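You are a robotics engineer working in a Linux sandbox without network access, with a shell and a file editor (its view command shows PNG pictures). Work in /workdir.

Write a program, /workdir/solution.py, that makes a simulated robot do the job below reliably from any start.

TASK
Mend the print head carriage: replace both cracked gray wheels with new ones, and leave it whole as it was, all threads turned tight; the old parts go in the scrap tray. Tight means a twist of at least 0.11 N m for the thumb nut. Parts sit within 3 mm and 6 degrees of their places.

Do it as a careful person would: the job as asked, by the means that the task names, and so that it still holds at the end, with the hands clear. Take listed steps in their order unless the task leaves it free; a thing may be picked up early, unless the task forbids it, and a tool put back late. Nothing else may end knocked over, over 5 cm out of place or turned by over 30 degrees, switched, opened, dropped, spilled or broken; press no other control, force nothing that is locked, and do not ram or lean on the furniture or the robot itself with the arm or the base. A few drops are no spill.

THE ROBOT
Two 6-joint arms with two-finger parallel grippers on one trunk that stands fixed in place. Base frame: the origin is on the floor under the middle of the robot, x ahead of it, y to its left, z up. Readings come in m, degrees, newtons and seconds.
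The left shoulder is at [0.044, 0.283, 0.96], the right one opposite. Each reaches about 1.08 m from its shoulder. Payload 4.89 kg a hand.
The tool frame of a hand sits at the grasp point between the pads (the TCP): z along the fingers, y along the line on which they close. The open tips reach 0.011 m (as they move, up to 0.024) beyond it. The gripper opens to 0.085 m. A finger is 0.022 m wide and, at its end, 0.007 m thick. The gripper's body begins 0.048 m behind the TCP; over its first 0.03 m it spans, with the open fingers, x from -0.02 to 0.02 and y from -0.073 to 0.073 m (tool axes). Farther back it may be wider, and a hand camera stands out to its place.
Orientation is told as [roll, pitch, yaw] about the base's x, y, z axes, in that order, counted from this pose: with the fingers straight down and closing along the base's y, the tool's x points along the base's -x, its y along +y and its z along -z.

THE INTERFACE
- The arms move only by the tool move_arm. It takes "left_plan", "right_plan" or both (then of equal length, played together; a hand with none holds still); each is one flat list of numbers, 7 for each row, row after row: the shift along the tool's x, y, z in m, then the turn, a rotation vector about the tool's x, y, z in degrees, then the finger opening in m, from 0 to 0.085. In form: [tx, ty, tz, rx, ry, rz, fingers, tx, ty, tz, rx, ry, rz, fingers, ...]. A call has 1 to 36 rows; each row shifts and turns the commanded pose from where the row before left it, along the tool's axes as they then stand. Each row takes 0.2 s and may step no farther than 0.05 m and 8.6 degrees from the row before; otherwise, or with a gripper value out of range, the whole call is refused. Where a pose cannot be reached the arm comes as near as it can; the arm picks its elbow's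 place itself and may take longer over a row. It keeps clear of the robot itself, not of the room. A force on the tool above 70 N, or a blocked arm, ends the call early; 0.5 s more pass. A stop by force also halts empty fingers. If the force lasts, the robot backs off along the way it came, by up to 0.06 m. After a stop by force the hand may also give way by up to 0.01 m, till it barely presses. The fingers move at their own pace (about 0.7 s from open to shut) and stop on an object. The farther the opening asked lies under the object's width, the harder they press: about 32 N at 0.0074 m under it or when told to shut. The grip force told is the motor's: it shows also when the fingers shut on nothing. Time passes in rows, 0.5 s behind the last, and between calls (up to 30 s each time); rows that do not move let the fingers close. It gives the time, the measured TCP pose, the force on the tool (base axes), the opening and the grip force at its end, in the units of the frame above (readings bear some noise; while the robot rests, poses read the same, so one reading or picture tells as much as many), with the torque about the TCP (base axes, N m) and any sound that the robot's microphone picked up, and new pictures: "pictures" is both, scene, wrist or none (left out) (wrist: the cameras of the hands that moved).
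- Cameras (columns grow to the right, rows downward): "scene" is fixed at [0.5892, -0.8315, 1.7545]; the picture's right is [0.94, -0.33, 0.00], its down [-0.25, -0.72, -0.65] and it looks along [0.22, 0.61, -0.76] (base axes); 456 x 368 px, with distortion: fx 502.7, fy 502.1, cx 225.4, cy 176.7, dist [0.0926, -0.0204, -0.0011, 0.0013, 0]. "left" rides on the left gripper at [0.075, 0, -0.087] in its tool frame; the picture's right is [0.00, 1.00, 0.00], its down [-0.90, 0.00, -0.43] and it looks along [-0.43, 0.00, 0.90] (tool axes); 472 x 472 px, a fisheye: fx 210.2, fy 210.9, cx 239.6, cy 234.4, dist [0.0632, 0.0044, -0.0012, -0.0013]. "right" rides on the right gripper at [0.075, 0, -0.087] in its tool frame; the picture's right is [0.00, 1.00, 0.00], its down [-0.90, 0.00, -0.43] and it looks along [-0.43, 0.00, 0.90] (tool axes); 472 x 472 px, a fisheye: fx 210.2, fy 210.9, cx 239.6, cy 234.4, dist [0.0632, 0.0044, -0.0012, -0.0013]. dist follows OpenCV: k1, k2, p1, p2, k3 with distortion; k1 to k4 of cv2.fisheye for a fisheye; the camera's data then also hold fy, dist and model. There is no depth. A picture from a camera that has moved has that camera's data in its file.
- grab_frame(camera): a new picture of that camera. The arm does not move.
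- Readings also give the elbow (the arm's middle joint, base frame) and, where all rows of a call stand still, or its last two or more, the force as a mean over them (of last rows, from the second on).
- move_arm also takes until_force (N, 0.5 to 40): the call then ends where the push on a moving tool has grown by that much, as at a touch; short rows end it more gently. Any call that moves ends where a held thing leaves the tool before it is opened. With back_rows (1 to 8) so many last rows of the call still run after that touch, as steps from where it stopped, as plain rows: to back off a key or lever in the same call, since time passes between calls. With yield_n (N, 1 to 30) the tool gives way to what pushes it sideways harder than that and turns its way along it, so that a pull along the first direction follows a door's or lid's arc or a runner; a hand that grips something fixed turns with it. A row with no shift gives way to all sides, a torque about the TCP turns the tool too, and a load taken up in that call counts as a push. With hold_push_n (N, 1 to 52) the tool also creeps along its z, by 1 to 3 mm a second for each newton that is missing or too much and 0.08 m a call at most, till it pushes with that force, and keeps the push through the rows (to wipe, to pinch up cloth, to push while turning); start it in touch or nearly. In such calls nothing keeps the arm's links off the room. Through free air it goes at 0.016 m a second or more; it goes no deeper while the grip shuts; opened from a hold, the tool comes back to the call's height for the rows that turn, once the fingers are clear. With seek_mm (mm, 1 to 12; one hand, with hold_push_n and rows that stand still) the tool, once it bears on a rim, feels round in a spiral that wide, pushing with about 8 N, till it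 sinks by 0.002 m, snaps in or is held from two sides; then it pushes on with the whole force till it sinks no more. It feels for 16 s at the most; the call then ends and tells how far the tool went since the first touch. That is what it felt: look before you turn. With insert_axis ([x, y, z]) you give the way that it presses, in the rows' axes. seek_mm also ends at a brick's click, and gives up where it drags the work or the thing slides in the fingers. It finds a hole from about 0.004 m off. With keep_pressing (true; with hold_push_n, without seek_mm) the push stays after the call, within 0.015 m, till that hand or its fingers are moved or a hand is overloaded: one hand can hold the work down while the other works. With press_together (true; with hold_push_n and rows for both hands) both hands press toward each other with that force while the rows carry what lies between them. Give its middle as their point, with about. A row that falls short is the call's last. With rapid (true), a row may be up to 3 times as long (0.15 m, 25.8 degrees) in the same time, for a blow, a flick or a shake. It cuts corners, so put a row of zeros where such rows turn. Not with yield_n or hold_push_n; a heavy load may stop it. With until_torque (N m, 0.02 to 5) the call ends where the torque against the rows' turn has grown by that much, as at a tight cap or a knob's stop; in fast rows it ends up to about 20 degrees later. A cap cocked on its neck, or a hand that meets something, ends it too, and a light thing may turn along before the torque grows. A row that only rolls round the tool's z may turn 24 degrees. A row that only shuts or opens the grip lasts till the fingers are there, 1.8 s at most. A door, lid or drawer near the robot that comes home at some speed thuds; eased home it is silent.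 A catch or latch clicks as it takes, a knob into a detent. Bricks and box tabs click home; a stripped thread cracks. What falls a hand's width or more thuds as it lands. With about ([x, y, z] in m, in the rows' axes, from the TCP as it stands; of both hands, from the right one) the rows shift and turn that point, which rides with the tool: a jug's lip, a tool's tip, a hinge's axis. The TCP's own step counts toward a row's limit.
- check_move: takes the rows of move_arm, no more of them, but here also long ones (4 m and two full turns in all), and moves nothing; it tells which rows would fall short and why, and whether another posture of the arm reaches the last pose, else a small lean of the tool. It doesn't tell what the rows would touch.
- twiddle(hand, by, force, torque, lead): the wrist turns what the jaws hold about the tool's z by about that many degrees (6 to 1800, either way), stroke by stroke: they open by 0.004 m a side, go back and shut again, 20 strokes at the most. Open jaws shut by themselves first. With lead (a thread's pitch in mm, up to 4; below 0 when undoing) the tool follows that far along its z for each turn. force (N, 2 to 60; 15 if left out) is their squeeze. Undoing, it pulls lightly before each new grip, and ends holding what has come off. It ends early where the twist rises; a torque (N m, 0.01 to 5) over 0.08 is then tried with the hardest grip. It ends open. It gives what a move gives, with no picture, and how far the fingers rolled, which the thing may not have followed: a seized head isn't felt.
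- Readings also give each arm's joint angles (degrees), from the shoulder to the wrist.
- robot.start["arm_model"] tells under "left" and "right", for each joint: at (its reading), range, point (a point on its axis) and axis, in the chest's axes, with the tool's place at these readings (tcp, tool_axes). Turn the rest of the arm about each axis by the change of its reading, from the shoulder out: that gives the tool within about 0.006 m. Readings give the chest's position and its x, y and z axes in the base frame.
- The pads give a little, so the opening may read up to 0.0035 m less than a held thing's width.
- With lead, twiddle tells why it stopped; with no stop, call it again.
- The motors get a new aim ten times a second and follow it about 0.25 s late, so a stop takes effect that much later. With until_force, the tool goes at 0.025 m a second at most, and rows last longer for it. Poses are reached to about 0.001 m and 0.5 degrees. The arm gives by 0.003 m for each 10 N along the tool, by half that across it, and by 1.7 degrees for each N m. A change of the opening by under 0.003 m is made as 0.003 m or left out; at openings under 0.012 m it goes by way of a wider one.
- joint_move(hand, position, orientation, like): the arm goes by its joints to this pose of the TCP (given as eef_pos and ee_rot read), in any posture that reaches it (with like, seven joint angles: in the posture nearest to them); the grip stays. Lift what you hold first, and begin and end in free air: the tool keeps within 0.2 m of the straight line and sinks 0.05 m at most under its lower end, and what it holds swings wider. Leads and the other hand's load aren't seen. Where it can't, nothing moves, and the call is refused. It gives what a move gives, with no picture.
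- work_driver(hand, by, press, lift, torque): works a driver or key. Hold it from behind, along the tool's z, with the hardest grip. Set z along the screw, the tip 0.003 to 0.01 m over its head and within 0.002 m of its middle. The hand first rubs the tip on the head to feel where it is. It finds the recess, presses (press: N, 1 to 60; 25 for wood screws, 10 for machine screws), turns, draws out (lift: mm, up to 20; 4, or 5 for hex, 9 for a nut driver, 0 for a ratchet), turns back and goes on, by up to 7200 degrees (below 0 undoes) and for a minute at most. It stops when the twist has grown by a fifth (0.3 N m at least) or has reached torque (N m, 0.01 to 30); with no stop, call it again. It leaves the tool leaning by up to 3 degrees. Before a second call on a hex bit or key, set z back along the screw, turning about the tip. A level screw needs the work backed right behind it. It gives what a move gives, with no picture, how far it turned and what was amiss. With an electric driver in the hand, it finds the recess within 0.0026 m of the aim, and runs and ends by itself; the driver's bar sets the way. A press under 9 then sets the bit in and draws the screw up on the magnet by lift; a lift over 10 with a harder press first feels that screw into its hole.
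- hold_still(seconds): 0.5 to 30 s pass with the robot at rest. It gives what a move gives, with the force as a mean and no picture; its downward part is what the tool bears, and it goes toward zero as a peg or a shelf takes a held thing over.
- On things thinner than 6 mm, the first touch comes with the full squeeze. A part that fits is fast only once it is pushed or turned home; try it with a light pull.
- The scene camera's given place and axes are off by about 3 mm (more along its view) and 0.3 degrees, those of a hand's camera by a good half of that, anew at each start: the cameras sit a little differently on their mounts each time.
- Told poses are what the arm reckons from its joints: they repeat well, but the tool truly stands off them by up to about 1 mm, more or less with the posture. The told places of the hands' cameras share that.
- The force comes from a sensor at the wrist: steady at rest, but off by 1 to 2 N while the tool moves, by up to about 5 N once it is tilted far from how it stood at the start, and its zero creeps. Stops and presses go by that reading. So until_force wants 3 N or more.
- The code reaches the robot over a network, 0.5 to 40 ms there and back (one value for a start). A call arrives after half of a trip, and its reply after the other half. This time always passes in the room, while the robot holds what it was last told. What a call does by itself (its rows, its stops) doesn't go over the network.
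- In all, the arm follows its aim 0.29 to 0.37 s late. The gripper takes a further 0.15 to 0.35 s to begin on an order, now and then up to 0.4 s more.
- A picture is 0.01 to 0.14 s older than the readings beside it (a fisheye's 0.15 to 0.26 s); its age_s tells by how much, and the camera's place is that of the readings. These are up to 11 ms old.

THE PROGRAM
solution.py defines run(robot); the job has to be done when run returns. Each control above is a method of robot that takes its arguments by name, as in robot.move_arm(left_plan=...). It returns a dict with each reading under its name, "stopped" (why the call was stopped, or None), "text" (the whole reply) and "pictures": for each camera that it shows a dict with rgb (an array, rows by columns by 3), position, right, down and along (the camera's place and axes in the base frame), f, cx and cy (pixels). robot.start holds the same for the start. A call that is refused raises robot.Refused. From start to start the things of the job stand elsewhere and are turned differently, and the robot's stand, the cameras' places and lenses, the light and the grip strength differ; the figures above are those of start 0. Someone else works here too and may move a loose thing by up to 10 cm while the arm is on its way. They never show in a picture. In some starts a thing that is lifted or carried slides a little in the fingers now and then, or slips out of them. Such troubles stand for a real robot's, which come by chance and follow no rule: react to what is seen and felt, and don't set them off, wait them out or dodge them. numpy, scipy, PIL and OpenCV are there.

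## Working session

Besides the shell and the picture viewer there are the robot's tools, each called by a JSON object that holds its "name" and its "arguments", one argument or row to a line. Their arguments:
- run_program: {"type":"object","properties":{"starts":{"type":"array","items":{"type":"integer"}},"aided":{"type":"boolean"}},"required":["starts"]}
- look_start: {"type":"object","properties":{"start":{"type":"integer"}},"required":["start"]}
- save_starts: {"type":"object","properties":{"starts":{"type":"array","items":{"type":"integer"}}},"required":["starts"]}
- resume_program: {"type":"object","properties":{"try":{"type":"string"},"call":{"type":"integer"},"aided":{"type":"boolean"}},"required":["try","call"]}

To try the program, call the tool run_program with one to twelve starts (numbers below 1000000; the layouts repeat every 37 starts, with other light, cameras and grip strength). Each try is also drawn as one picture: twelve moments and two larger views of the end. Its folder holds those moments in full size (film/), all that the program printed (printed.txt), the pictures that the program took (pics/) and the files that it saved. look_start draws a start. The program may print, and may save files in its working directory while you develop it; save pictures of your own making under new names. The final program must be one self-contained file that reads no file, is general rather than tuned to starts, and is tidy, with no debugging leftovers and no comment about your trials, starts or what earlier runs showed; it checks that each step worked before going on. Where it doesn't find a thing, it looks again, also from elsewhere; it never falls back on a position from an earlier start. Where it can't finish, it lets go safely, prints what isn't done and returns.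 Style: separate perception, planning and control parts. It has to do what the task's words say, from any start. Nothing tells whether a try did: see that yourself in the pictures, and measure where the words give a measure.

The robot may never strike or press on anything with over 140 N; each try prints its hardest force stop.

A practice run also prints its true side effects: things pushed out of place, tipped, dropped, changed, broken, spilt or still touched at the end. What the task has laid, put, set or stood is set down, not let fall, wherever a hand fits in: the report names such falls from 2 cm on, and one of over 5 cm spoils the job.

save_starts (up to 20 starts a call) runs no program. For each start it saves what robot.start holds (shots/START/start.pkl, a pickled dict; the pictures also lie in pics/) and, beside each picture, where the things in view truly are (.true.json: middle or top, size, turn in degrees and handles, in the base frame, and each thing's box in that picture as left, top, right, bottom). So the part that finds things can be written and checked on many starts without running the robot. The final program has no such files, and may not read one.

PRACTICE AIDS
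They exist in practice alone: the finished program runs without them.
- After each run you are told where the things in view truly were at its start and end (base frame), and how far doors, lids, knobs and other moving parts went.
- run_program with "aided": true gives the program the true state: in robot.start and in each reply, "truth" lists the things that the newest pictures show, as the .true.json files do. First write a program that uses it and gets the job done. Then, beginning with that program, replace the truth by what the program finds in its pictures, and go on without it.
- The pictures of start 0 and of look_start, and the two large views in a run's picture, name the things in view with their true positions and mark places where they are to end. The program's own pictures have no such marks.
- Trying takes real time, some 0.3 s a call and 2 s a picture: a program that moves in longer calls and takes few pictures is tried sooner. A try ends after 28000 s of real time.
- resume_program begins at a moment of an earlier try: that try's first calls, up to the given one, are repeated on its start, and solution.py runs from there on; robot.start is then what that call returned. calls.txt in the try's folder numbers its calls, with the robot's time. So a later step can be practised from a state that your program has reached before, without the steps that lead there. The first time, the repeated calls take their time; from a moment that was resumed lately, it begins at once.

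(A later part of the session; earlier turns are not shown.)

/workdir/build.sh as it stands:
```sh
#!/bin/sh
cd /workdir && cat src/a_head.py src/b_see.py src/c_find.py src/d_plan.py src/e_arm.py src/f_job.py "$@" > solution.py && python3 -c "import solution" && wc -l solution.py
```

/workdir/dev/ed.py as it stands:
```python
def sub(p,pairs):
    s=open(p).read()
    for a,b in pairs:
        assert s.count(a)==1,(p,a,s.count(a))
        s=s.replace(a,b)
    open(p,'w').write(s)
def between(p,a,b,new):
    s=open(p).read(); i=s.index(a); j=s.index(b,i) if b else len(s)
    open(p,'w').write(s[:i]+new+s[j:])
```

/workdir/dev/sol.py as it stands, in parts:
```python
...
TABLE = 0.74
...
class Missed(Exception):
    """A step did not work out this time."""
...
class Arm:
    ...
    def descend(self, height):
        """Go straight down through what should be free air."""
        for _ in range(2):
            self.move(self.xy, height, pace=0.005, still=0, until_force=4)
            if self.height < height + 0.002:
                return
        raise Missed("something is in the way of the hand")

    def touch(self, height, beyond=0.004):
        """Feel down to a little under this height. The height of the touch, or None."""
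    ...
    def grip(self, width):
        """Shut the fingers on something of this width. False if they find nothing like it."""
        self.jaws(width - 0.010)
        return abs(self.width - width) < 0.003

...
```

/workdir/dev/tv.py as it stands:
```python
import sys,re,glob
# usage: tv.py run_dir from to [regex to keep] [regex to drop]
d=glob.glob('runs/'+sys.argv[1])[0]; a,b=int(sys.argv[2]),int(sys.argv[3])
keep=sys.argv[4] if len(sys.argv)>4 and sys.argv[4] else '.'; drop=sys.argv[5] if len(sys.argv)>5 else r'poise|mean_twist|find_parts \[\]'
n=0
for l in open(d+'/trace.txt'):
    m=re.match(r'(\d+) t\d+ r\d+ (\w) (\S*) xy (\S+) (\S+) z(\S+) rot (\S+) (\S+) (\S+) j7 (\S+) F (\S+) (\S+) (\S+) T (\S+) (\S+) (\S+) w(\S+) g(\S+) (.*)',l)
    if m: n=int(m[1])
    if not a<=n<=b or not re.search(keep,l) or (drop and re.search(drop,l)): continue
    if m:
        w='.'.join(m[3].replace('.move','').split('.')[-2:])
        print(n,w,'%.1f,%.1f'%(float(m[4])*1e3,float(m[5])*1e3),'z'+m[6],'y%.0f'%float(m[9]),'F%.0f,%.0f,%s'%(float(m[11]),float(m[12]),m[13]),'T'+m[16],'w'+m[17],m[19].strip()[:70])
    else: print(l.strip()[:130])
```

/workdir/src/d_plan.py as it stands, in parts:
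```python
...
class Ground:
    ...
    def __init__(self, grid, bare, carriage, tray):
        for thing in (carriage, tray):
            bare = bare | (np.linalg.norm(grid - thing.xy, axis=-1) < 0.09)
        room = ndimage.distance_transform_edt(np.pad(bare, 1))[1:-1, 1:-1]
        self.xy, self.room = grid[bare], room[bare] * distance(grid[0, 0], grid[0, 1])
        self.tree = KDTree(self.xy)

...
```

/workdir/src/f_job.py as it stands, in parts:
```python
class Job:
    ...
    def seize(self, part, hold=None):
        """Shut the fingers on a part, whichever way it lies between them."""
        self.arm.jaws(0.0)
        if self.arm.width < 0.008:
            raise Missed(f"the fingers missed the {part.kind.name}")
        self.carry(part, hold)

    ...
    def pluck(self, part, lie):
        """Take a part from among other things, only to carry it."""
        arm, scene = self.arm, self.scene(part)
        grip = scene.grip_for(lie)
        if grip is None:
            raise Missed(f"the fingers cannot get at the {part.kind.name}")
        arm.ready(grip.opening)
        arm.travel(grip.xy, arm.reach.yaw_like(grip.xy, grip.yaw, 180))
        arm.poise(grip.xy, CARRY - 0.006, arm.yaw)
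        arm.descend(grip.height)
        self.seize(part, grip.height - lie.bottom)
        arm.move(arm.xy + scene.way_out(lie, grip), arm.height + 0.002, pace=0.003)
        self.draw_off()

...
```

View /workdir/dev/m.png

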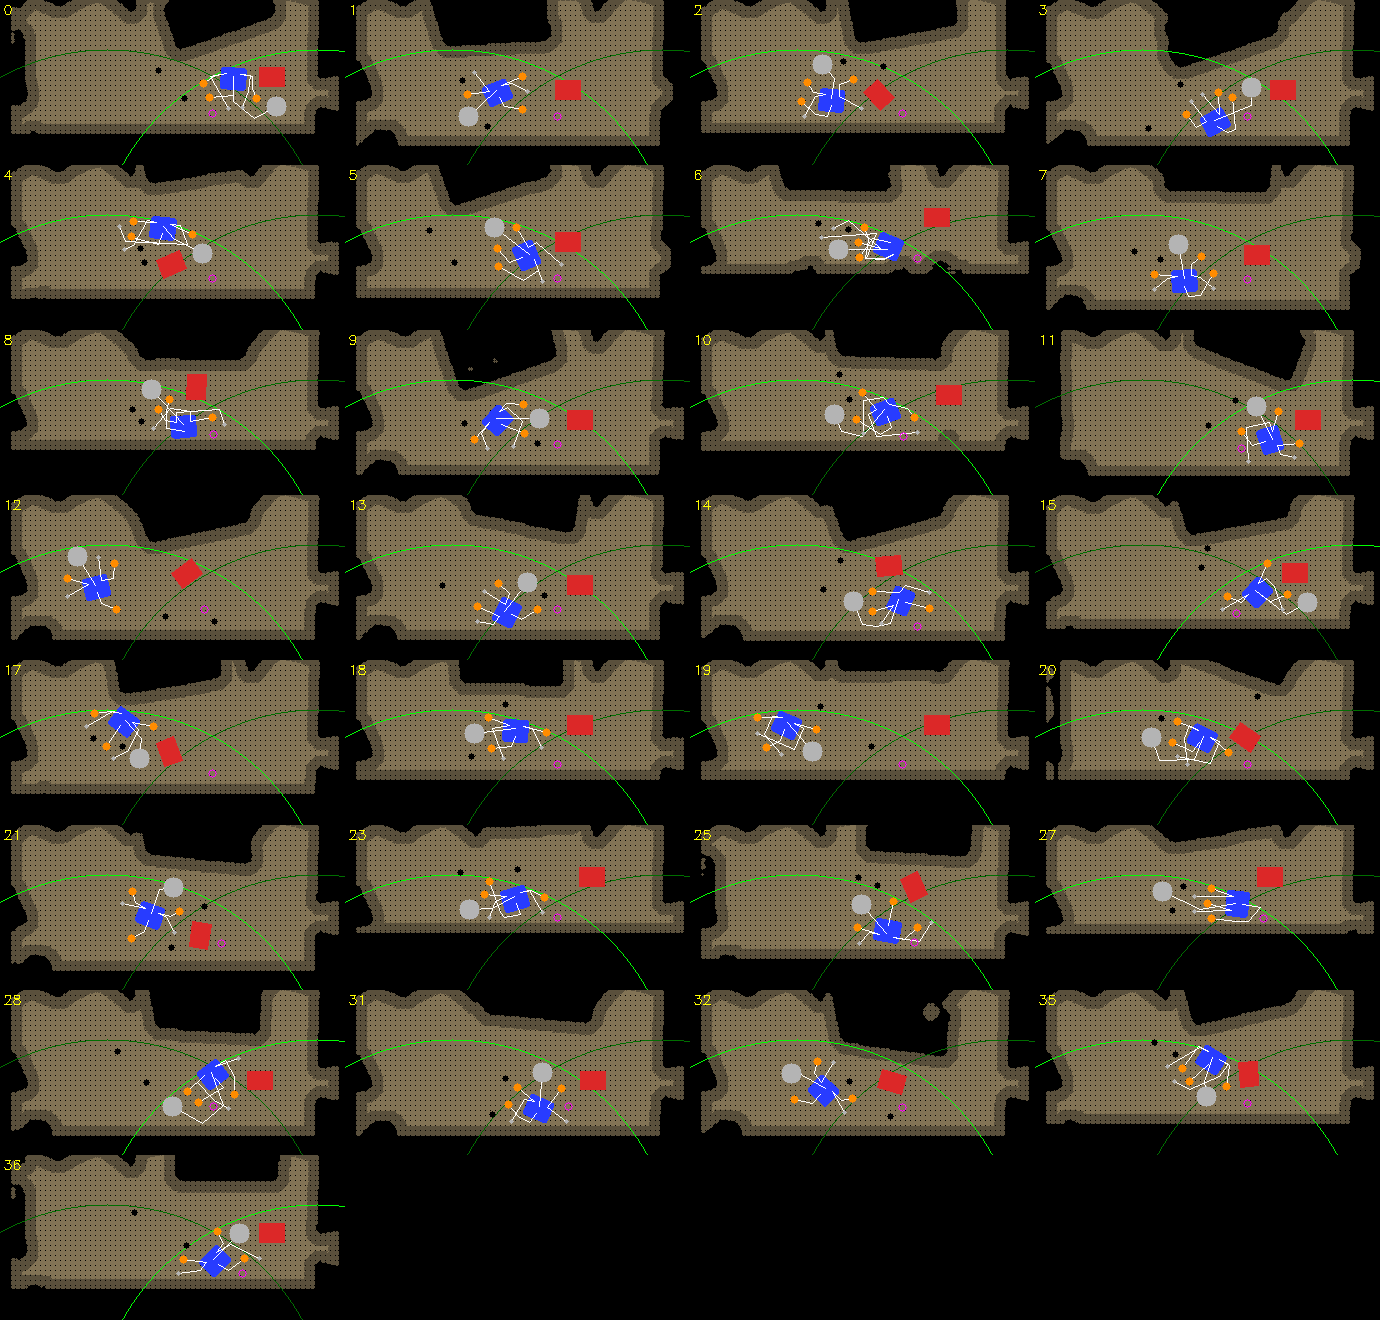

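```bash
cd /workdir && python3 - <<'E'
import sys; sys.path.insert(0,'dev')
from ed import *
sub('src/d_plan.py',[("""        room = ndimage.distance_transform_edt(np.pad(bare, 1))[1:-1, 1:-1]
""","""        pieces = ndimage.label(bare)[0]
        bare = pieces == np.bincount(pieces[bare]).argmax()
        room = ndimage.distance_transform_edt(np.pad(bare, 1))[1:-1, 1:-1]
""")])
sub('src/f_job.py',[("""        arm.descend(grip.height)
        self.seize(part, grip.height - lie.bottom)
""","""        if arm.touch(grip.height, beyond=0.0) and arm.height > lie.centre[2] - TABLE + 0.003:
            raise Missed(f"something is in the way of the {part.kind.name}")
        self.seize(part, arm.height - lie.bottom)
""")])
E
./build.sh dev/trace.py
```

```text
1814 solution.py
```

{"name": "run_program", "arguments": {
  "starts": [37,41,43,47,52,53,57,59,60,63,64,65],
  "aided": true
}}

```text
start 37: the program ran to its end; ended at 1363 s after 744 calls; force stops 0; side effects: none; picture: runs/021_start37/film.png
truly, at the start (base frame, m): print head carriage middle [0.835, -0.085, 0.769], turned -93.0 degrees; roller wheel middle [0.754, 0.113, 0.745], turned -133.0 degrees; roller wheel middle [0.866, 0.218, 0.745], turned 111.0 degrees; roller wheel middle [0.815, -0.084, 0.764], turned -93.0 degrees; front plate middle [0.835, -0.085, 0.79], turned -93.0 degrees; thumb nut middle [0.857, -0.058, 0.79], turned -93.0 degrees; thumb nut middle [0.854, -0.114, 0.79], turned -93.0 degrees; thumb nut middle [0.815, -0.084, 0.79], turned -93.0 degrees; cracked gray wheel middle [0.854, -0.114, 0.764], turned -93.0 degrees; scrap tray inside top [0.84, -0.24, 0.744], turned -90.0 degrees; scrap tray middle [0.84, -0.24, 0.751], turned -90.0 degrees
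truly, at the end (base frame, m): print head carriage middle [0.835, -0.086, 0.769], turned -92.0 degrees; roller wheel middle [0.854, -0.115, 0.764], turned 77.0 degrees; aluminum spacer middle [0.855, -0.059, 0.775], turned -132.0 degrees; roller wheel middle [0.856, -0.059, 0.764], turned 114.0 degrees; aluminum spacer middle [0.854, -0.115, 0.775], turned -144.0 degrees; brass spacer middle [0.815, -0.086, 0.754], turned -92.0 degrees; roller wheel middle [0.815, -0.086, 0.764], turned -92.0 degrees; aluminum spacer middle [0.814, -0.086, 0.775], turned -92.0 degrees; front plate middle [0.835, -0.086, 0.79], turned -92.0 degrees; thumb nut middle [0.856, -0.059, 0.79], turned -84.0 degrees; thumb nut middle [0.854, -0.115, 0.79], turned 86.0 degrees; thumb nut middle [0.814, -0.086, 0.79], turned 26.0 degrees; cracked gray wheel middle [0.828, -0.241, 0.749], turned -160.0 degrees; cracked gray wheel middle [0.856, -0.239, 0.749], turned -15.0 degrees; scrap tray inside top [0.84, -0.24, 0.744], turned -90.0 degrees
[431] Trying again: the fingers missed the spacer
[744] The carriage is mended.

start 41: the program ran to its end; ended at 1310 s after 758 calls; force stops 0; side effects: none; picture: runs/021_start41/film.png
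truly, at the start (base frame, m): print head carriage middle [0.899, 0.201, 0.769], turned -97.0 degrees; roller wheel middle [0.762, 0.275, 0.745], turned 50.0 degrees; roller wheel middle [0.82, 0.294, 0.745], turned -155.0 degrees; roller wheel middle [0.878, 0.204, 0.764], turned -97.0 degrees; front plate middle [0.898, 0.201, 0.79], turned -97.0 degrees; thumb nut middle [0.922, 0.227, 0.79], turned -97.0 degrees; thumb nut middle [0.915, 0.171, 0.79], turned -97.0 degrees; thumb nut middle [0.878, 0.204, 0.79], turned -97.0 degrees; cracked gray wheel middle [0.922, 0.227, 0.764], turned -97.0 degrees; scrap tray inside top [0.755, 0.168, 0.744], turned 114.0 degrees; scrap tray middle [0.755, 0.168, 0.751], turned 114.0 degrees
truly, at the end (base frame, m): print head carriage middle [0.899, 0.201, 0.769], turned -97.0 degrees; roller wheel middle [0.915, 0.171, 0.764], turned -74.0 degrees; roller wheel middle [0.922, 0.227, 0.764], turned -133.0 degrees; roller wheel middle [0.879, 0.204, 0.764], turned -97.0 degrees; front plate middle [0.899, 0.201, 0.79], turned -97.0 degrees; thumb nut middle [0.922, 0.227, 0.79], turned -47.0 degrees; thumb nut middle [0.915, 0.171, 0.79], turned 112.0 degrees; thumb nut middle [0.878, 0.204, 0.79], turned 34.0 degrees; cracked gray wheel middle [0.743, 0.169, 0.749], turned -175.0 degrees; cracked gray wheel middle [0.77, 0.164, 0.749], turned -25.0 degrees; scrap tray inside top [0.755, 0.168, 0.744], turned 114.0 degrees
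[502] Trying again: the fingers missed the thumb nut
[758] The carriage is mended.

start 43: the program ran to its end; ended at 1402 s after 757 calls; force stops 0; side effects: none; picture: runs/021_start43/film.png
truly, at the start (base frame, m): print head carriage middle [0.825, 0.055, 0.769], turned -112.0 degrees; roller wheel middle [0.918, 0.336, 0.745], turned 149.0 degrees; roller wheel middle [0.89, 0.214, 0.745], turned -19.0 degrees; roller wheel middle [0.806, 0.062, 0.764], turned -112.0 degrees; front plate middle [0.824, 0.055, 0.79], turned -112.0 degrees; thumb nut middle [0.854, 0.073, 0.79], turned -112.0 degrees; thumb nut middle [0.833, 0.021, 0.79], turned -112.0 degrees; thumb nut middle [0.806, 0.062, 0.79], turned -112.0 degrees; cracked gray wheel middle [0.854, 0.073, 0.764], turned -112.0 degrees; cracked gray wheel middle [0.833, 0.021, 0.764], turned -112.0 degrees; scrap tray inside top [0.94, -0.14, 0.744], turned -90.0 degrees; scrap tray middle [0.94, -0.14, 0.751], turned -90.0 degrees
truly, at the end (base frame, m): print head carriage middle [0.824, 0.055, 0.769], turned -112.0 degrees; roller wheel middle [0.853, 0.073, 0.764], turned 154.0 degrees; brass spacer middle [0.832, 0.021, 0.754], turned -111.0 degrees; roller wheel middle [0.832, 0.021, 0.764], turned -156.0 degrees; roller wheel middle [0.805, 0.062, 0.764], turned -112.0 degrees; front plate middle [0.823, 0.055, 0.79], turned -112.0 degrees; thumb nut middle [0.853, 0.073, 0.79], turned 39.0 degrees; thumb nut middle [0.832, 0.021, 0.79], turned 143.0 degrees; thumb nut middle [0.805, 0.062, 0.79], turned -86.0 degrees; cracked gray wheel middle [0.926, -0.143, 0.749], turned -2.0 degrees; cracked gray wheel middle [0.956, -0.136, 0.749], turned 148.0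 degrees; scrap tray inside top [0.94, -0.14, 0.744], turned -90.0 degrees
[757] The carriage is mended.

start 47: the program ran to its end; ended at 1399 s after 791 calls; force stops 0; side effects: none; picture: runs/021_start47/film.png
truly, at the start (base frame, m): print head carriage middle [0.823, 0.07, 0.769], turned -69.0 degrees; brass spacer middle [0.831, 0.104, 0.754], turned -69.0 degrees; roller wheel middle [0.976, 0.252, 0.745], turned 88.0 degrees; aluminum spacer middle [0.831, 0.104, 0.775], turned -69.0 degrees; roller wheel middle [0.872, 0.211, 0.745], turned 157.0 degrees; brass spacer middle [0.804, 0.063, 0.754], turned -69.0 degrees; roller wheel middle [0.804, 0.063, 0.764], turned -69.0 degrees; aluminum spacer middle [0.804, 0.063, 0.775], turned -69.0 degrees; front plate middle [0.823, 0.07, 0.79], turned -69.0 degrees; thumb nut middle [0.831, 0.104, 0.79], turned -69.0 degrees; thumb nut middle [0.851, 0.051, 0.79], turned -69.0 degrees; thumb nut middle [0.804, 0.063, 0.79], turned -69.0 degrees; cracked gray wheel middle [0.831, 0.104, 0.764], turned -69.0 degrees; cracked gray wheel middle [0.851, 0.051, 0.764], turned -69.0 degrees; scrap tray inside top [0.89, -0.19, 0.744], turned -90.0 degrees; scrap tray middle [0.89, -0.19, 0.751], turned -90.0 degrees
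truly, at the end (base frame, m): print head carriage middle [0.823, 0.071, 0.769], turned -69.0 degrees; brass spacer middle [0.832, 0.104, 0.754], turned -68.0 degrees; roller wheel middle [0.832, 0.104, 0.764], turned -39.0 degrees; aluminum spacer middle [0.832, 0.104, 0.775], turned -104.0 degrees; brass spacer middle [0.852, 0.052, 0.754], turned -69.0 degrees; roller wheel middle [0.852, 0.052, 0.764], turned 66.0 degrees; brass spacer middle [0.804, 0.063, 0.754], turned -69.0 degrees; roller wheel middle [0.804, 0.063, 0.764], turned -69.0 degrees; aluminum spacer middle [0.804, 0.063, 0.775], turned -69.0 degrees; front plate middle [0.823, 0.07, 0.79], turned -69.0 degrees; thumb nut middle [0.832, 0.104, 0.79], turned -1.0 degrees; thumb nut middle [0.852, 0.052, 0.79], turned -152.0 degrees; thumb nut middle [0.804, 0.063, 0.79], turned -2.0 degrees; cracked gray wheel middle [0.878, -0.19, 0.749], turned -23.0 degrees; cracked gray wheel middle [0.906, -0.19, 0.749], turned -52.0 degrees; scrap tray inside top [0.89, -0.19, 0.744], turned -90.0 degrees
[791] The carriage is mended.

start 52: the program ran to its end; ended at 1403 s after 768 calls; force stops 0; side effects: none; picture: runs/021_start52/film.png
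truly, at the start (base frame, m): print head carriage middle [0.762, -0.041, 0.769], turned -43.0 degrees; brass spacer middle [0.756, -0.007, 0.754], turned -43.0 degrees; roller wheel middle [0.861, 0.184, 0.745], turned -121.0 degrees; aluminum spacer middle [0.756, -0.007, 0.775], turned -43.0 degrees; brass spacer middle [0.797, -0.045, 0.754], turned -43.0 degrees; roller wheel middle [0.94, 0.163, 0.745], turned 132.0 degrees; brass spacer middle [0.748, -0.056, 0.754], turned -43.0 degrees; roller wheel middle [0.748, -0.056, 0.764], turned -43.0 degrees; aluminum spacer middle [0.748, -0.056, 0.775], turned -43.0 degrees; front plate middle [0.762, -0.041, 0.79], turned -43.0 degrees; thumb nut middle [0.756, -0.007, 0.79], turned -43.0 degrees; thumb nut middle [0.797, -0.045, 0.79], turned -43.0 degrees; thumb nut middle [0.748, -0.056, 0.79], turned -43.0 degrees; cracked gray wheel middle [0.756, -0.007, 0.764], turned -43.0 degrees; cracked gray wheel middle [0.797, -0.045, 0.764], turned -43.0 degrees; scrap tray inside top [0.84, -0.19, 0.744], turned -90.0 degrees
truly, at the end (base frame, m): print head carriage middle [0.762, -0.041, 0.769], turned -43.0 degrees; brass spacer middle [0.755, -0.007, 0.754], turned -44.0 degrees; roller wheel middle [0.755, -0.007, 0.764], turned 106.0 degrees; aluminum spacer middle [0.755, -0.007, 0.775], turned -83.0 degrees; brass spacer middle [0.796, -0.045, 0.754], turned -43.0 degrees; roller wheel middle [0.796, -0.045, 0.764], turned 20.0 degrees; aluminum spacer middle [0.796, -0.045, 0.775], turned -95.0 degrees; brass spacer middle [0.748, -0.056, 0.754], turned -43.0 degrees; roller wheel middle [0.748, -0.056, 0.764], turned -43.0 degrees; aluminum spacer middle [0.748, -0.055, 0.775], turned -43.0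 degrees; front plate middle [0.762, -0.04, 0.79], turned -43.0 degrees; thumb nut middle [0.755, -0.007, 0.79], turned 50.0 degrees; thumb nut middle [0.796, -0.045, 0.79], turned -62.0 degrees; thumb nut middle [0.748, -0.056, 0.79], turned -6.0 degrees; cracked gray wheel middle [0.827, -0.192, 0.749], turned 23.0 degrees; cracked gray wheel middle [0.855, -0.189, 0.749], turned -8.0 degrees
[768] The carriage is mended.

start 53: the program ran to its end; ended at 1380 s after 747 calls; force stops 0; side effects: none; picture: runs/021_start53/film.png
truly, at the start (base frame, m): print head carriage middle [0.773, 0.07, 0.769], turned -98.0 degrees; roller wheel middle [0.924, 0.175, 0.745], turned -133.0 degrees; roller wheel middle [0.729, 0.276, 0.745], turned -14.0 degrees; roller wheel middle [0.753, 0.073, 0.764], turned -98.0 degrees; front plate middle [0.773, 0.07, 0.79], turned -98.0 degrees; thumb nut middle [0.797, 0.095, 0.79], turned -98.0 degrees; thumb nut middle [0.789, 0.04, 0.79], turned -98.0 degrees; thumb nut middle [0.753, 0.073, 0.79], turned -98.0 degrees; cracked gray wheel middle [0.797, 0.095, 0.764], turned -98.0 degrees; cracked gray wheel middle [0.789, 0.04, 0.764], turned -98.0 degrees; scrap tray inside top [0.89, -0.09, 0.744], turned -90.0 degrees; scrap tray middle [0.89, -0.09, 0.751], turned -90.0 degrees
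truly, at the end (base frame, m): print head carriage middle [0.773, 0.069, 0.769], turned -98.0 degrees; roller wheel middle [0.789, 0.039, 0.764], turned 111.0 degrees; brass spacer middle [0.788, 0.039, 0.754], turned -98.0 degrees; roller wheel middle [0.796, 0.094, 0.764], turned -171.0 degrees; roller wheel middle [0.752, 0.072, 0.764], turned -98.0 degrees; front plate middle [0.772, 0.069, 0.79], turned -97.0 degrees; thumb nut middle [0.796, 0.094, 0.79], turned 167.0 degrees; thumb nut middle [0.789, 0.039, 0.79], turned 136.0 degrees; thumb nut middle [0.752, 0.072, 0.79], turned -154.0 degrees; cracked gray wheel middle [0.878, -0.094, 0.749], turned -16.0 degrees; cracked gray wheel middle [0.907, -0.089, 0.749], turned 147.0 degrees; scrap tray inside top [0.89, -0.09, 0.744], turned -90.0 degrees
[747] The carriage is mended.

start 57: the program ran to its end; ended at 1297 s after 746 calls; force stops 0; side effects: none; picture: runs/021_start57/film.png
truly, at the start (base frame, m): print head carriage middle [0.832, 0.183, 0.769], turned -117.0 degrees; roller wheel middle [1.005, -0.041, 0.745], turned 133.0 degrees; roller wheel middle [0.912, 0.344, 0.745], turned -169.0 degrees; roller wheel middle [0.814, 0.192, 0.764], turned -117.0 degrees; front plate middle [0.832, 0.183, 0.79], turned -117.0 degrees; thumb nut middle [0.862, 0.199, 0.79], turned -117.0 degrees; thumb nut middle [0.837, 0.149, 0.79], turned -117.0 degrees; thumb nut middle [0.814, 0.192, 0.79], turned -117.0 degrees; cracked gray wheel middle [0.862, 0.199, 0.764], turned -117.0 degrees; cracked gray wheel middle [0.837, 0.149, 0.764], turned -117.0 degrees; scrap tray inside top [0.841, 0.008, 0.744], turned 55.0 degrees; scrap tray middle [0.841, 0.008, 0.751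], turned 55.0 degrees
truly, at the end (base frame, m): print head carriage middle [0.831, 0.183, 0.769], turned -117.0 degrees; roller wheel middle [0.837, 0.149, 0.764], turned 19.0 degrees; roller wheel middle [0.862, 0.199, 0.764], turned -178.0 degrees; roller wheel middle [0.813, 0.192, 0.764], turned -117.0 degrees; front plate middle [0.831, 0.182, 0.79], turned -117.0 degrees; thumb nut middle [0.862, 0.199, 0.79], turned -93.0 degrees; thumb nut middle [0.837, 0.149, 0.79], turned 75.0 degrees; thumb nut middle [0.813, 0.192, 0.79], turned -166.0 degrees; cracked gray wheel middle [0.83, 0.011, 0.749], turned 177.0 degrees; cracked gray wheel middle [0.856, 0.0, 0.749], turned 160.0 degrees; scrap tray inside top [0.841, 0.008, 0.744], turned 55.0 degrees
[404] Trying again: the fingers missed the new wheel
[746] The carriage is mended.

start 59: the program ran to its end; ended at 1280 s after 769 calls; force stops 0; side effects: none; picture: runs/021_start59/film.png
truly, at the start (base frame, m): print head carriage middle [0.857, 0.223, 0.769], turned -52.0 degrees; roller wheel middle [0.967, 0.416, 0.745], turned -3.0 degrees; aluminum spacer middle [0.856, 0.257, 0.775], turned -52.0 degrees; roller wheel middle [0.911, 0.451, 0.745], turned -44.0 degrees; roller wheel middle [0.841, 0.21, 0.764], turned -52.0 degrees; front plate middle [0.857, 0.223, 0.79], turned -52.0 degrees; thumb nut middle [0.856, 0.257, 0.79], turned -52.0 degrees; thumb nut middle [0.89, 0.213, 0.79], turned -52.0 degrees; thumb nut middle [0.841, 0.21, 0.79], turned -52.0 degrees; cracked gray wheel middle [0.856, 0.257, 0.764], turned -52.0 degrees; cracked gray wheel middle [0.89, 0.213, 0.764], turned -52.0 degrees; scrap tray inside top [0.89, -0.04, 0.744],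 turned -90.0 degrees; scrap tray middle [0.89, -0.04, 0.751], turned -90.0 degrees
truly, at the end (base frame, m): print head carriage middle [0.857, 0.222, 0.769], turned -52.0 degrees; roller wheel middle [0.855, 0.256, 0.764], turned -123.0 degrees; aluminum spacer middle [0.855, 0.256, 0.775], turned -90.0 degrees; roller wheel middle [0.89, 0.212, 0.764], turned -138.0 degrees; roller wheel middle [0.841, 0.209, 0.764], turned -53.0 degrees; front plate middle [0.857, 0.222, 0.79], turned -52.0 degrees; thumb nut middle [0.856, 0.256, 0.79], turned -55.0 degrees; thumb nut middle [0.89, 0.212, 0.79], turned -97.0 degrees; thumb nut middle [0.841, 0.209, 0.79], turned -157.0 degrees; cracked gray wheel middle [0.881, -0.035, 0.749], turned 159.0 degrees; cracked gray wheel middle [0.905, -0.044, 0.749], turned 159.0 degrees; scrap tray inside top [0.89, -0.04, 0.744], turned -90.0 degrees
[352] Trying again: the cracked wheel slipped out of the fingers
[769] The carriage is mended.

start 60: the program ran to its end; ended at 1455 s after 794 calls; force stops 0; side effects: none; picture: runs/021_start60/film.png
truly, at the start (base frame, m): print head carriage middle [0.855, 0.17, 0.769], turned -72.0 degrees; roller wheel middle [0.964, 0.39, 0.745], turned 169.0 degrees; aluminum spacer middle [0.866, 0.203, 0.775], turned -72.0 degrees; roller wheel middle [0.977, 0.162, 0.745], turned 77.0 degrees; roller wheel middle [0.835, 0.164, 0.764], turned -72.0 degrees; aluminum spacer middle [0.835, 0.164, 0.775], turned -72.0 degrees; front plate middle [0.855, 0.17, 0.79], turned -72.0 degrees; thumb nut middle [0.866, 0.203, 0.79], turned -72.0 degrees; thumb nut middle [0.882, 0.15, 0.79], turned -72.0 degrees; thumb nut middle [0.835, 0.164, 0.79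], turned -72.0 degrees; cracked gray wheel middle [0.866, 0.203, 0.764], turned -72.0 degrees; scrap tray inside top [0.94, -0.14, 0.744], turned -90.0 degrees
truly, at the end (base frame, m): print head carriage middle [0.854, 0.17, 0.769], turned -73.0 degrees; roller wheel middle [0.882, 0.149, 0.764], turned 61.0 degrees; aluminum spacer middle [0.865, 0.203, 0.775], turned -111.0 degrees; roller wheel middle [0.865, 0.203, 0.764], turned -48.0 degrees; roller wheel middle [0.835, 0.164, 0.764], turned -73.0 degrees; aluminum spacer middle [0.835, 0.164, 0.775], turned -72.0 degrees; front plate middle [0.854, 0.17, 0.79], turned -72.0 degrees; thumb nut middle [0.865, 0.203, 0.79], turned -20.0 degrees; thumb nut middle [0.882, 0.15, 0.79], turned -79.0 degrees; thumb nut middle [0.835, 0.164, 0.79], turned -18.0 degrees; cracked gray wheel middle [0.929, -0.141, 0.749], turned 150.0 degrees; cracked gray wheel middle [0.959, -0.135, 0.749], turned 118.0 degrees; scrap tray inside top [0.94, -0.14, 0.744], turned -90.0 degrees
[589] Trying again: the fingers missed the thumb nut
[794] The carriage is mended.

start 63: the program ran to its end; ended at 1352 s after 755 calls; force stops 0; side effects: none; picture: runs/021_start63/film.png
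truly, at the start (base frame, m): print head carriage middle [0.79, 0.371, 0.769], turned -109.0 degrees; roller wheel middle [0.78, 0.217, 0.745], turned -114.0 degrees; roller wheel middle [0.912, 0.105, 0.745], turned 137.0 degrees; roller wheel middle [0.77, 0.378, 0.764], turned -109.0 degrees; front plate middle [0.789, 0.371, 0.79], turned -109.0 degrees; thumb nut middle [0.818, 0.391, 0.79], turned -109.0 degrees; thumb nut middle [0.799, 0.338, 0.79], turned -109.0 degrees; thumb nut middle [0.77, 0.378, 0.79], turned -109.0 degrees; cracked gray wheel middle [0.818, 0.391, 0.764], turned -109.0 degrees; cracked gray wheel middle [0.799, 0.338, 0.764], turned -109.0 degrees; scrap tray inside top [0.84, -0.09, 0.744], turned -90.0 degrees; scrap tray middle [0.84, -0.09, 0.751], turned -90.0 degrees
truly, at the end (base frame, m): print head carriage middle [0.788, 0.372, 0.769], turned -110.0 degrees; roller wheel middle [0.817, 0.391, 0.764], turned -99.0 degrees; roller wheel middle [0.798, 0.339, 0.764], turned -168.0 degrees; roller wheel middle [0.769, 0.378, 0.764], turned -109.0 degrees; front plate middle [0.788, 0.372, 0.79], turned -110.0 degrees; thumb nut middle [0.817, 0.391, 0.79], turned -93.0 degrees; thumb nut middle [0.798, 0.339, 0.79], turned -63.0 degrees; thumb nut middle [0.769, 0.379, 0.79], turned 34.0 degrees; cracked gray wheel middle [0.83, -0.085, 0.749], turned -25.0 degrees; cracked gray wheel middle [0.855, -0.096, 0.749], turned -56.0 degrees; scrap tray inside top [0.84, -0.09, 0.744], turned -90.0 degrees
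[755] The carriage is mended.

start 64: the program ran to its end; ended at 1542 s after 898 calls; force stops 0; side effects: none; picture: runs/021_start64/film.png
truly, at the start (base frame, m): print head carriage middle [0.847, 0.032, 0.769], turned -7.0 degrees; roller wheel middle [0.808, 0.305, 0.745], turned 48.0 degrees; roller wheel middle [0.905, 0.257, 0.745], turned -100.0 degrees; roller wheel middle [0.845, 0.011, 0.764], turned -7.0 degrees; front plate middle [0.847, 0.032, 0.79], turned -7.0 degrees; thumb nut middle [0.821, 0.055, 0.79], turned -7.0 degrees; thumb nut middle [0.877, 0.049, 0.79], turned -7.0 degrees; thumb nut middle [0.845, 0.011, 0.79], turned -7.0 degrees; cracked gray wheel middle [0.821, 0.055, 0.764], turned -7.0 degrees; scrap tray inside top [0.94, -0.09, 0.744], turned -90.0 degrees
truly, at the end (base frame, m): print head carriage middle [0.859, -0.003, 0.769], turned -41.0 degrees; brass spacer middle [0.851, 0.03, 0.754], turned -40.0 degrees; roller wheel middle [0.851, 0.03, 0.764], turned -55.0 degrees; brass spacer middle [0.893, -0.007, 0.754], turned -42.0 degrees; roller wheel middle [0.893, -0.007, 0.764], turned -168.0 degrees; aluminum spacer middle [0.893, -0.007, 0.775], turned -91.0 degrees; brass spacer middle [0.846, -0.019, 0.754], turned -41.0 degrees; roller wheel middle [0.846, -0.019, 0.764], turned -41.0 degrees; aluminum spacer middle [0.846, -0.019, 0.775], turned -41.0 degrees; front plate middle [0.859, -0.004, 0.79], turned -41.0 degrees; thumb nut middle [0.851, 0.03, 0.79], turned 47.0 degrees; thumb nut middle [0.893, -0.007, 0.79], turned 138.0 degrees; thumb nut middle [0.845, -0.019, 0.79], turned -71.0 degrees; cracked gray wheel middle [0.928, -0.091, 0.749], turned 151.0 degrees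; cracked gray wheel middle [0.954, -0.087, 0.749], turned 157.0 degrees; scrap tray inside top [0.94, -0.09, 0.744], turned -90.0 degrees
[602] Trying again: the fingers missed the thumb nut
[818] Trying again: something is in the way of the hand
[835] Trying again: something is in the way of the hand
[849] Trying again: something is in the way of the hand
[860] Trying again: something is in the way of the hand
[877] Trying again: something is in the way of the hand
[894] Trying again: something is in the way of the hand
[898] Not done: set the carriage back in its place

start 65: the program ran to its end; ended at 1456 s after 825 calls; force stops 0; side effects: none; picture: runs/021_start65/film.png
truly, at the start (base frame, m): print head carriage middle [0.808, 0.002, 0.769], turned -53.0 degrees; brass spacer middle [0.807, 0.036, 0.754], turned -53.0 degrees; roller wheel middle [0.779, 0.269, 0.745], turned -71.0 degrees; aluminum spacer middle [0.807, 0.036, 0.775], turned -53.0 degrees; brass spacer middle [0.841, -0.008, 0.754], turned -53.0 degrees; roller wheel middle [0.902, 0.382, 0.745], turned -19.0 degrees; roller wheel middle [0.792, -0.011, 0.764], turned -53.0 degrees; aluminum spacer middle [0.792, -0.011, 0.775], turned -53.0 degrees; front plate middle [0.808, 0.002, 0.79], turned -53.0 degrees; thumb nut middle [0.807, 0.036, 0.79], turned -53.0 degrees; thumb nut middle [0.841, -0.008, 0.79], turned -53.0 degrees; thumb nut middle [0.792, -0.011, 0.79], turned -53.0 degrees; cracked gray wheel middle [0.807, 0.036, 0.764], turned -53.0 degrees; cracked gray wheel middle [0.841, -0.008, 0.764], turned -53.0 degrees; scrap tray inside top [0.79, -0.19, 0.744], turned -90.0 degrees; scrap tray middle [0.79, -0.19, 0.751], turned -90.0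 degrees
truly, at the end (base frame, m): print head carriage middle [0.808, 0.002, 0.769], turned -52.0 degrees; brass spacer middle [0.807, 0.036, 0.754], turned -51.0 degrees; roller wheel middle [0.841, -0.008, 0.764], turned 171.0 degrees; aluminum spacer middle [0.807, 0.036, 0.775], turned -92.0 degrees; brass spacer middle [0.841, -0.008, 0.754], turned -53.0 degrees; roller wheel middle [0.807, 0.036, 0.764], turned -50.0 degrees; aluminum spacer middle [0.841, -0.008, 0.775], turned -103.0 degrees; brass spacer middle [0.792, -0.011, 0.754], turned -52.0 degrees; roller wheel middle [0.792, -0.011, 0.764], turned -52.0 degrees; aluminum spacer middle [0.792, -0.011, 0.775], turned -52.0 degrees; front plate middle [0.808, 0.001, 0.79], turned -52.0 degrees; thumb nut middle [0.807, 0.036, 0.79], turned -66.0 degrees; thumb nut middle [0.841, -0.008, 0.79], turned -29.0 degrees; thumb nut middle [0.792, -0.011, 0.79], turned 101.0 degrees; cracked gray wheel middle [0.779, -0.192, 0.749], turned 23.0 degrees; cracked gray wheel middle [0.807, -0.189, 0.749], turned -8.0 degrees
[431] Trying again: the new wheel slipped out of the fingers
[825] The carriage is mended.
```

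```bash
cd /workdir; python dev/tv.py 021_start64 790 900 . 'mean_twist|find_parts \[\]|weight|rise|wrench'; echo; python dev/tv.py 021_start64 0 800 'fit_base|calibrate' | awk '{print $3,$4}' | tr '\n' ' ' | cut -c1-1500
```

```text
802 let_go.jaws 844.3,-18.1 z56.1 y52 F-0,-0,0.2 T0.01 w17.7 
804 sight.travel 850.9,32.2 z75.9 y123 F0,0,0.2 T0.01 w18.0 
# fit_base [(0.8596,-0.0020,-41.0) 0.7180] moved [ 1.4 -0.7] -0.0
806 sight.travel 851.9,31.8 z75.9 y123 F-0,0,-0.0 T0.00 w32.9 
# fit_base [(0.8596,-0.0021,-41.0) 0.6992] moved [ 0.  -0.1] 0.1
808 grip_on_stud.poise 850.4,29.7 z72.2 y-57 F-0,0,0.1 T0.00 w32.9 
809 grip_on_stud.poise 850.7,30.5 z69.1 y-57 F-0,0,0.3 T0.02 w32.9 
810 grip_on_stud.poise 850.5,29.7 z66.2 y-57 F-0,-0,0.5 T0.01 w32.9 
811 grip_on_stud.poise 851.1,30.7 z71.8 y-57 F-0,0,0.0 T0.01 w32.9 
812 grip_on_stud.poise 851.2,29.9 z69.1 y-57 F0,-0,0.3 T0.03 w32.9 
813 grip_on_stud.poise 851.4,29.8 z66.1 y-57 F0,0,0.0 T0.02 w32.9 
814 grip_on_stud.poise 850.5,30.2 z71.9 y-57 F0,0,-0.2 T-0.01 w32.9 
815 grip_on_stud.poise 850.4,30.3 z68.6 y-57 F-0,0,0.1 T0.02 w32.9 
816 grip_on_stud.poise 851.3,29.9 z66.8 y-57 F-0,-0,0.2 T0.02 w32.9 
817 grip_on_stud.descend 851.7,29.9 z42.5 y-57 F0,-0,1.7 T0.01 w32.9 stopped in row 7 (left hand): TOUCH
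818 grip_on_stud.descend 851.7,29.9 z42.4 y-57 F0,0,2.3 T0.02 w32.9 stopped in row 2 (left hand): TOUCH
# PRINT Trying again: something is in the way of the hand
819 let_go.jaws 851.7,29.9 z42.4 y-57 F0,0,0.8 T0.01 w40.9 
821 sight.travel 851.7,31.0 z76.0 y123 F0,0,0.3 T0.01 w40.9 
# fit_base [(0.8595,-0.0020,-41.0) 0.7068] moved [-0.   0.1] 0.0
823 sight.travel 852.1,32.1 z75.8 y123 F-0,0,0.5 T0.02 w32.9 
# fit_base [(0.8595,-0.0019,-41.0) 0.6917] moved [0.  0.1] 0.0
825 grip_on_stud.poise 850.8,30.2 z72.4 y-57 F0,1,0.2 T0.01 w32.9 
826 grip_on_stud.poise 850.9,30.3 z68.4 y-57 F0,0,0.8 T0.01 w32.9 
827 grip_on_stud.poise 851.1,30.5 z66.8 y-57 F0,0,0.7 T0.01 w32.9 
828 grip_on_stud.poise 850.5,29.3 z71.9 y-57 F-0,0,0.0 T0.02 w32.9 
829 grip_on_stud.poise 850.9,30.4 z68.8 y-57 F0,-0,0.8 T0.02 w32.9 
830 grip_on_stud.poise 850.0,30.7 z65.7 y-57 F0,0,0.4 T0.02 w32.9 
831 grip_on_stud.poise 851.0,30.5 z72.2 y-57 F-1,0,-0.3 T0.01 w32.9 
832 grip_on_stud.poise 850.9,30.5 z68.8 y-57 F-0,0,-0.1 T0.01 w32.9 
833 grip_on_stud.poise 851.1,30.4 z66.0 y-57 F0,0,0.2 T0.02 w32.9 
834 grip_on_stud.descend 851.1,30.3 z42.4 y-57 F-0,0,1.5 T0.01 w32.9 stopped in row 7 (left hand): TOUCH
835 grip_on_stud.descend 851.0,30.3 z42.4 y-57 F-0,-0,1.4 T0.01 w32.9 stopped in row 3 (left hand): TOUCH
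# PRINT Trying again: something is in the way of the hand
836 let_go.jaws 851.0,30.4 z42.4 y-57 F-0,-0,0.7 T0.01 w40.9 
838 sight.travel 851.9,31.3 z76.5 y123 F0,0,0.3 T0.01 w40.9 
# fit_base [(0.8598,-0.0019,-41.0) 0.6906] moved [ 0.3 -0. ] -0.0
840 sight.travel 851.9,31.2 z76.4 y123 F0,0,0.3 T0.01 w32.9 
# fit_base [(0.8599,-0.0019,-40.9) 0.7019] moved [0. 0.] 0.0
842 grip_on_stud.poise 851.6,30.4 z71.1 y-57 F0,-0,0.4 T0.01 w32.9 
843 grip_on_stud.poise 851.8,30.4 z69.2 y-57 F0,-0,0.8 T0.02 w32.9 
844 grip_on_stud.poise 850.6,29.8 z66.1 y-57 F0,-0,0.3 T0.02 w32.9 
845 grip_on_stud.poise 850.7,30.9 z72.2 y-57 F1,-0,-0.3 T0.01 w32.9 
846 grip_on_stud.poise 851.3,30.4 z68.8 y-57 F-0,0,0.1 T0.01 w32.9 
847 grip_on_stud.poise 851.3,30.2 z65.9 y-57 F1,0,0.8 T0.01 w32.9 
848 grip_on_stud.descend 851.3,30.2 z42.3 y-57 F-1,-0,2.0 T0.01 w33.2 stopped in row 7 (left hand): TOUCH
849 grip_on_stud.descend 851.3,30.3 z42.4 y-57 F0,0,1.3 T0.00 w33.2 stopped in row 2 (left hand): TOUCH
# PRINT Trying again: something is in the way of the hand
850 let_go.jaws 851.3,30.3 z42.4 y-57 F0,0,0.7 T0.01 w40.9 
852 sight.travel 852.0,31.4 z75.7 y123 F0,0,0.2 T0.02 w40.9 
# fit_base [(0.8598,-0.0022,-41.0) 0.6992] moved [-0.1 -0.3] -0.1
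854 sight.travel 852.1,31.1 z76.2 y123 F0,0,0.5 T0.02 w32.9 
# fit_base [(0.8597,-0.0021,-40.9) 0.7057] moved [-0.   0.1] 0.1
856 grip_on_stud.poise 851.3,30.3 z72.3 y-57 F0,-0,0.0 T0.00 w32.9 
857 grip_on_stud.poise 850.5,30.6 z68.6 y-57 F0,0,0.6 T0.02 w32.9 
858 grip_on_stud.poise 851.1,30.4 z66.0 y-57 F0,0,0.9 T0.01 w32.9 
859 grip_on_stud.descend 851.3,30.3 z42.6 y-57 F0,0,1.6 T0.01 w33.2 stopped in row 7 (left hand): TOUCH
860 grip_on_stud.descend 851.3,30.3 z42.6 y-57 F0,0,1.6 T0.01 w33.2 stopped in row 3 (left hand): TOUCH
# PRINT Trying again: something is in the way of the hand
861 let_go.jaws 851.3,30.3 z42.5 y-57 F-0,0,0.7 T0.02 w41.2 
863 sight.travel 851.8,32.0 z76.3 y123 F0,-0,0.2 T0.01 w41.2 
# fit_base [(0.8597,-0.0021,-41.0) 0.7030] moved [-0.  -0.1] -0.1
865 sight.travel 852.6,30.5 z76.3 y123 F-0,-0,0.2 T0.01 w33.2 
# fit_base [(0.8598,-0.0022,-41.0) 0.7170] moved [ 0.1 -0.1] 0.0
867 grip_on_stud.poise 850.8,30.5 z71.8 y-57 F-0,-0,0.3 T0.01 w33.2 
868 grip_on_stud.poise 850.7,30.6 z68.5 y-57 F0,0,0.4 T0.00 w33.2 
869 grip_on_stud.poise 851.7,29.1 z66.7 y-57 F0,0,0.8 T0.02 w33.2 
870 grip_on_stud.poise 851.1,30.6 z71.1 y-57 F0,0,-0.3 T0.00 w33.2 
871 grip_on_stud.poise 850.7,30.1 z69.4 y-57 F-0,0,0.3 T0.00 w33.2 
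872 grip_on_stud.poise 850.7,30.1 z66.4 y-57 F0,-0,0.8 T0.00 w33.2 
873 grip_on_stud.poise 851.7,29.4 z71.5 y-57 F0,0,-0.5 T0.01 w33.2 
874 grip_on_stud.poise 850.8,30.3 z69.1 y-57 F-0,0,0.8 T0.03 w33.2 
875 grip_on_stud.poise 851.0,30.2 z66.1 y-57 F-0,0,0.3 T0.02 w33.2 
876 grip_on_stud.descend 850.8,30.2 z42.4 y-57 F-0,0,1.5 T0.01 w33.2 stopped in row 7 (left hand): TOUCH
877 grip_on_stud.descend 850.8,30.2 z42.4 y-57 F-0,0,1.9 T0.01 w33.2 stopped in row 3 (left hand): TOUCH
# PRINT Trying again: something is in the way of the hand
878 let_go.jaws 850.8,30.2 z42.3 y-57 F-0,0,0.6 T0.01 w41.2 
880 sight.travel 851.8,31.1 z75.6 y123 F-0,0,0.1 T0.03 w41.2 
# fit_base [(0.8597,-0.0019,-41.0) 0.7068] moved [-0.   0.3] -0.0
882 sight.travel 851.8,31.1 z75.5 y123 F0,0,0.1 T0.01 w33.2 
# fit_base [(0.8598,-0.0019,-41.0) 0.7068] moved [ 0. -0.] 0.0
884 grip_on_stud.poise 851.5,30.9 z72.4 y-57 F0,0,0.2 T0.01 w33.2 
885 grip_on_stud.poise 851.2,29.9 z69.5 y-57 F-0,0,0.5 T0.02 w33.2 
886 grip_on_stud.poise 851.2,31.1 z65.3 y-57 F0,-0,1.2 T0.01 w33.2 
887 grip_on_stud.poise 850.7,30.0 z72.4 y-57 F-0,0,-0.4 T-0.01 w33.2 
888 grip_on_stud.poise 850.5,30.4 z69.1 y-57 F0,0,0.8 T0.02 w33.2 
889 grip_on_stud.poise 851.7,29.8 z66.0 y-57 F-1,0,0.5 T0.01 w33.2 
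890 grip_on_stud.poise 850.8,31.0 z71.7 y-57 F0,-0,0.0 T0.01 w33.2 
891 grip_on_stud.poise 850.4,30.0 z69.4 y-57 F-0,0,0.5 T0.02 w33.2 
892 grip_on_stud.poise 852.0,30.2 z65.7 y-57 F-0,0,0.5 T0.00 w33.2 
893 grip_on_stud.descend 851.9,30.3 z42.5 y-57 F0,0,1.7 T0.01 w33.2 stopped in row 7 (left hand): TOUCH
894 grip_on_stud.descend 851.8,30.3 z42.4 y-57 F0,-0,1.4 T0.01 w33.2 stopped in row 2 (left hand): TOUCH
# PRINT Trying again: something is in the way of the hand
895 let_go.jaws 851.8,30.3 z42.4 y-57 F0,-0,0.7 T0.01 w41.2 
898 rest.travel 500.6,550.3 z240.9 y33 F-0,1,0.2 T0.00 w41.2 
# PRINT Not done: set the carriage back in its place

[(0.8477,0.0327,-6.3) [-0.5 [(0.8479,0.0329,-6.4) 0.7191] [(0.8358,0.0408,-7.2) 0.7154] [(0.8354,0.0407,-7.2) 0.7061] [(0.8355,0.0405,-7.1) 0.7079] [(0.8383,0.0400,-7.3) 0.7170] [(0.8408,0.0390,-2.0) 0.7406] [(0.8410,0.0396,-1.8) 0.8277] [(0.8399,0.0410,-2.0) 0.8383] [(0.8418,0.0430,-0.4) 0.8507] [(0.8416,0.0432,-1.2) 0.8352] [(0.8417,0.0422,-0.8) 0.8769] [(0.8418,0.0424,0.6) 0.8736] [(0.8427,0.0426,0.9) 0.7500] [(0.8425,0.0426,1.1) 0.9286] [(0.8428,0.0425,1.1) 0.9240] [(0.8428,0.0424,1.0) 0.9251] [(0.8430,0.0424,1.1) 0.9163] [(0.8421,0.0426,1.1) 0.9401] [(0.8421,0.0434,1.4) 0.9394] [(0.8430,0.0426,1.4) 0.9248] [(0.8439,0.0428,1.2) 0.9283] [(0.8435,0.0424,1.3) 0.6353] [(0.8433,0.0425,1.3) 0.8947] [(0.8429,0.0424,1.2) 0.8577] [(0.8419,0.0439,-0.7) 0.8821] [(0.8423,0.0437,-0.8) 0.7715] [(0.8423,0.0419,-2.2) 0.7088] [(0.8424,0.0418,-1.9) 0.6782] [(0.8486,0.0403,-8.0) 0.7224] [(0.8486,0.0415,-8.4) 0.7180] [(0.8486,0.0415,-8.4) 0.0000] [(0.8582,-0.0013,-41.0) 0.6858] 
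```

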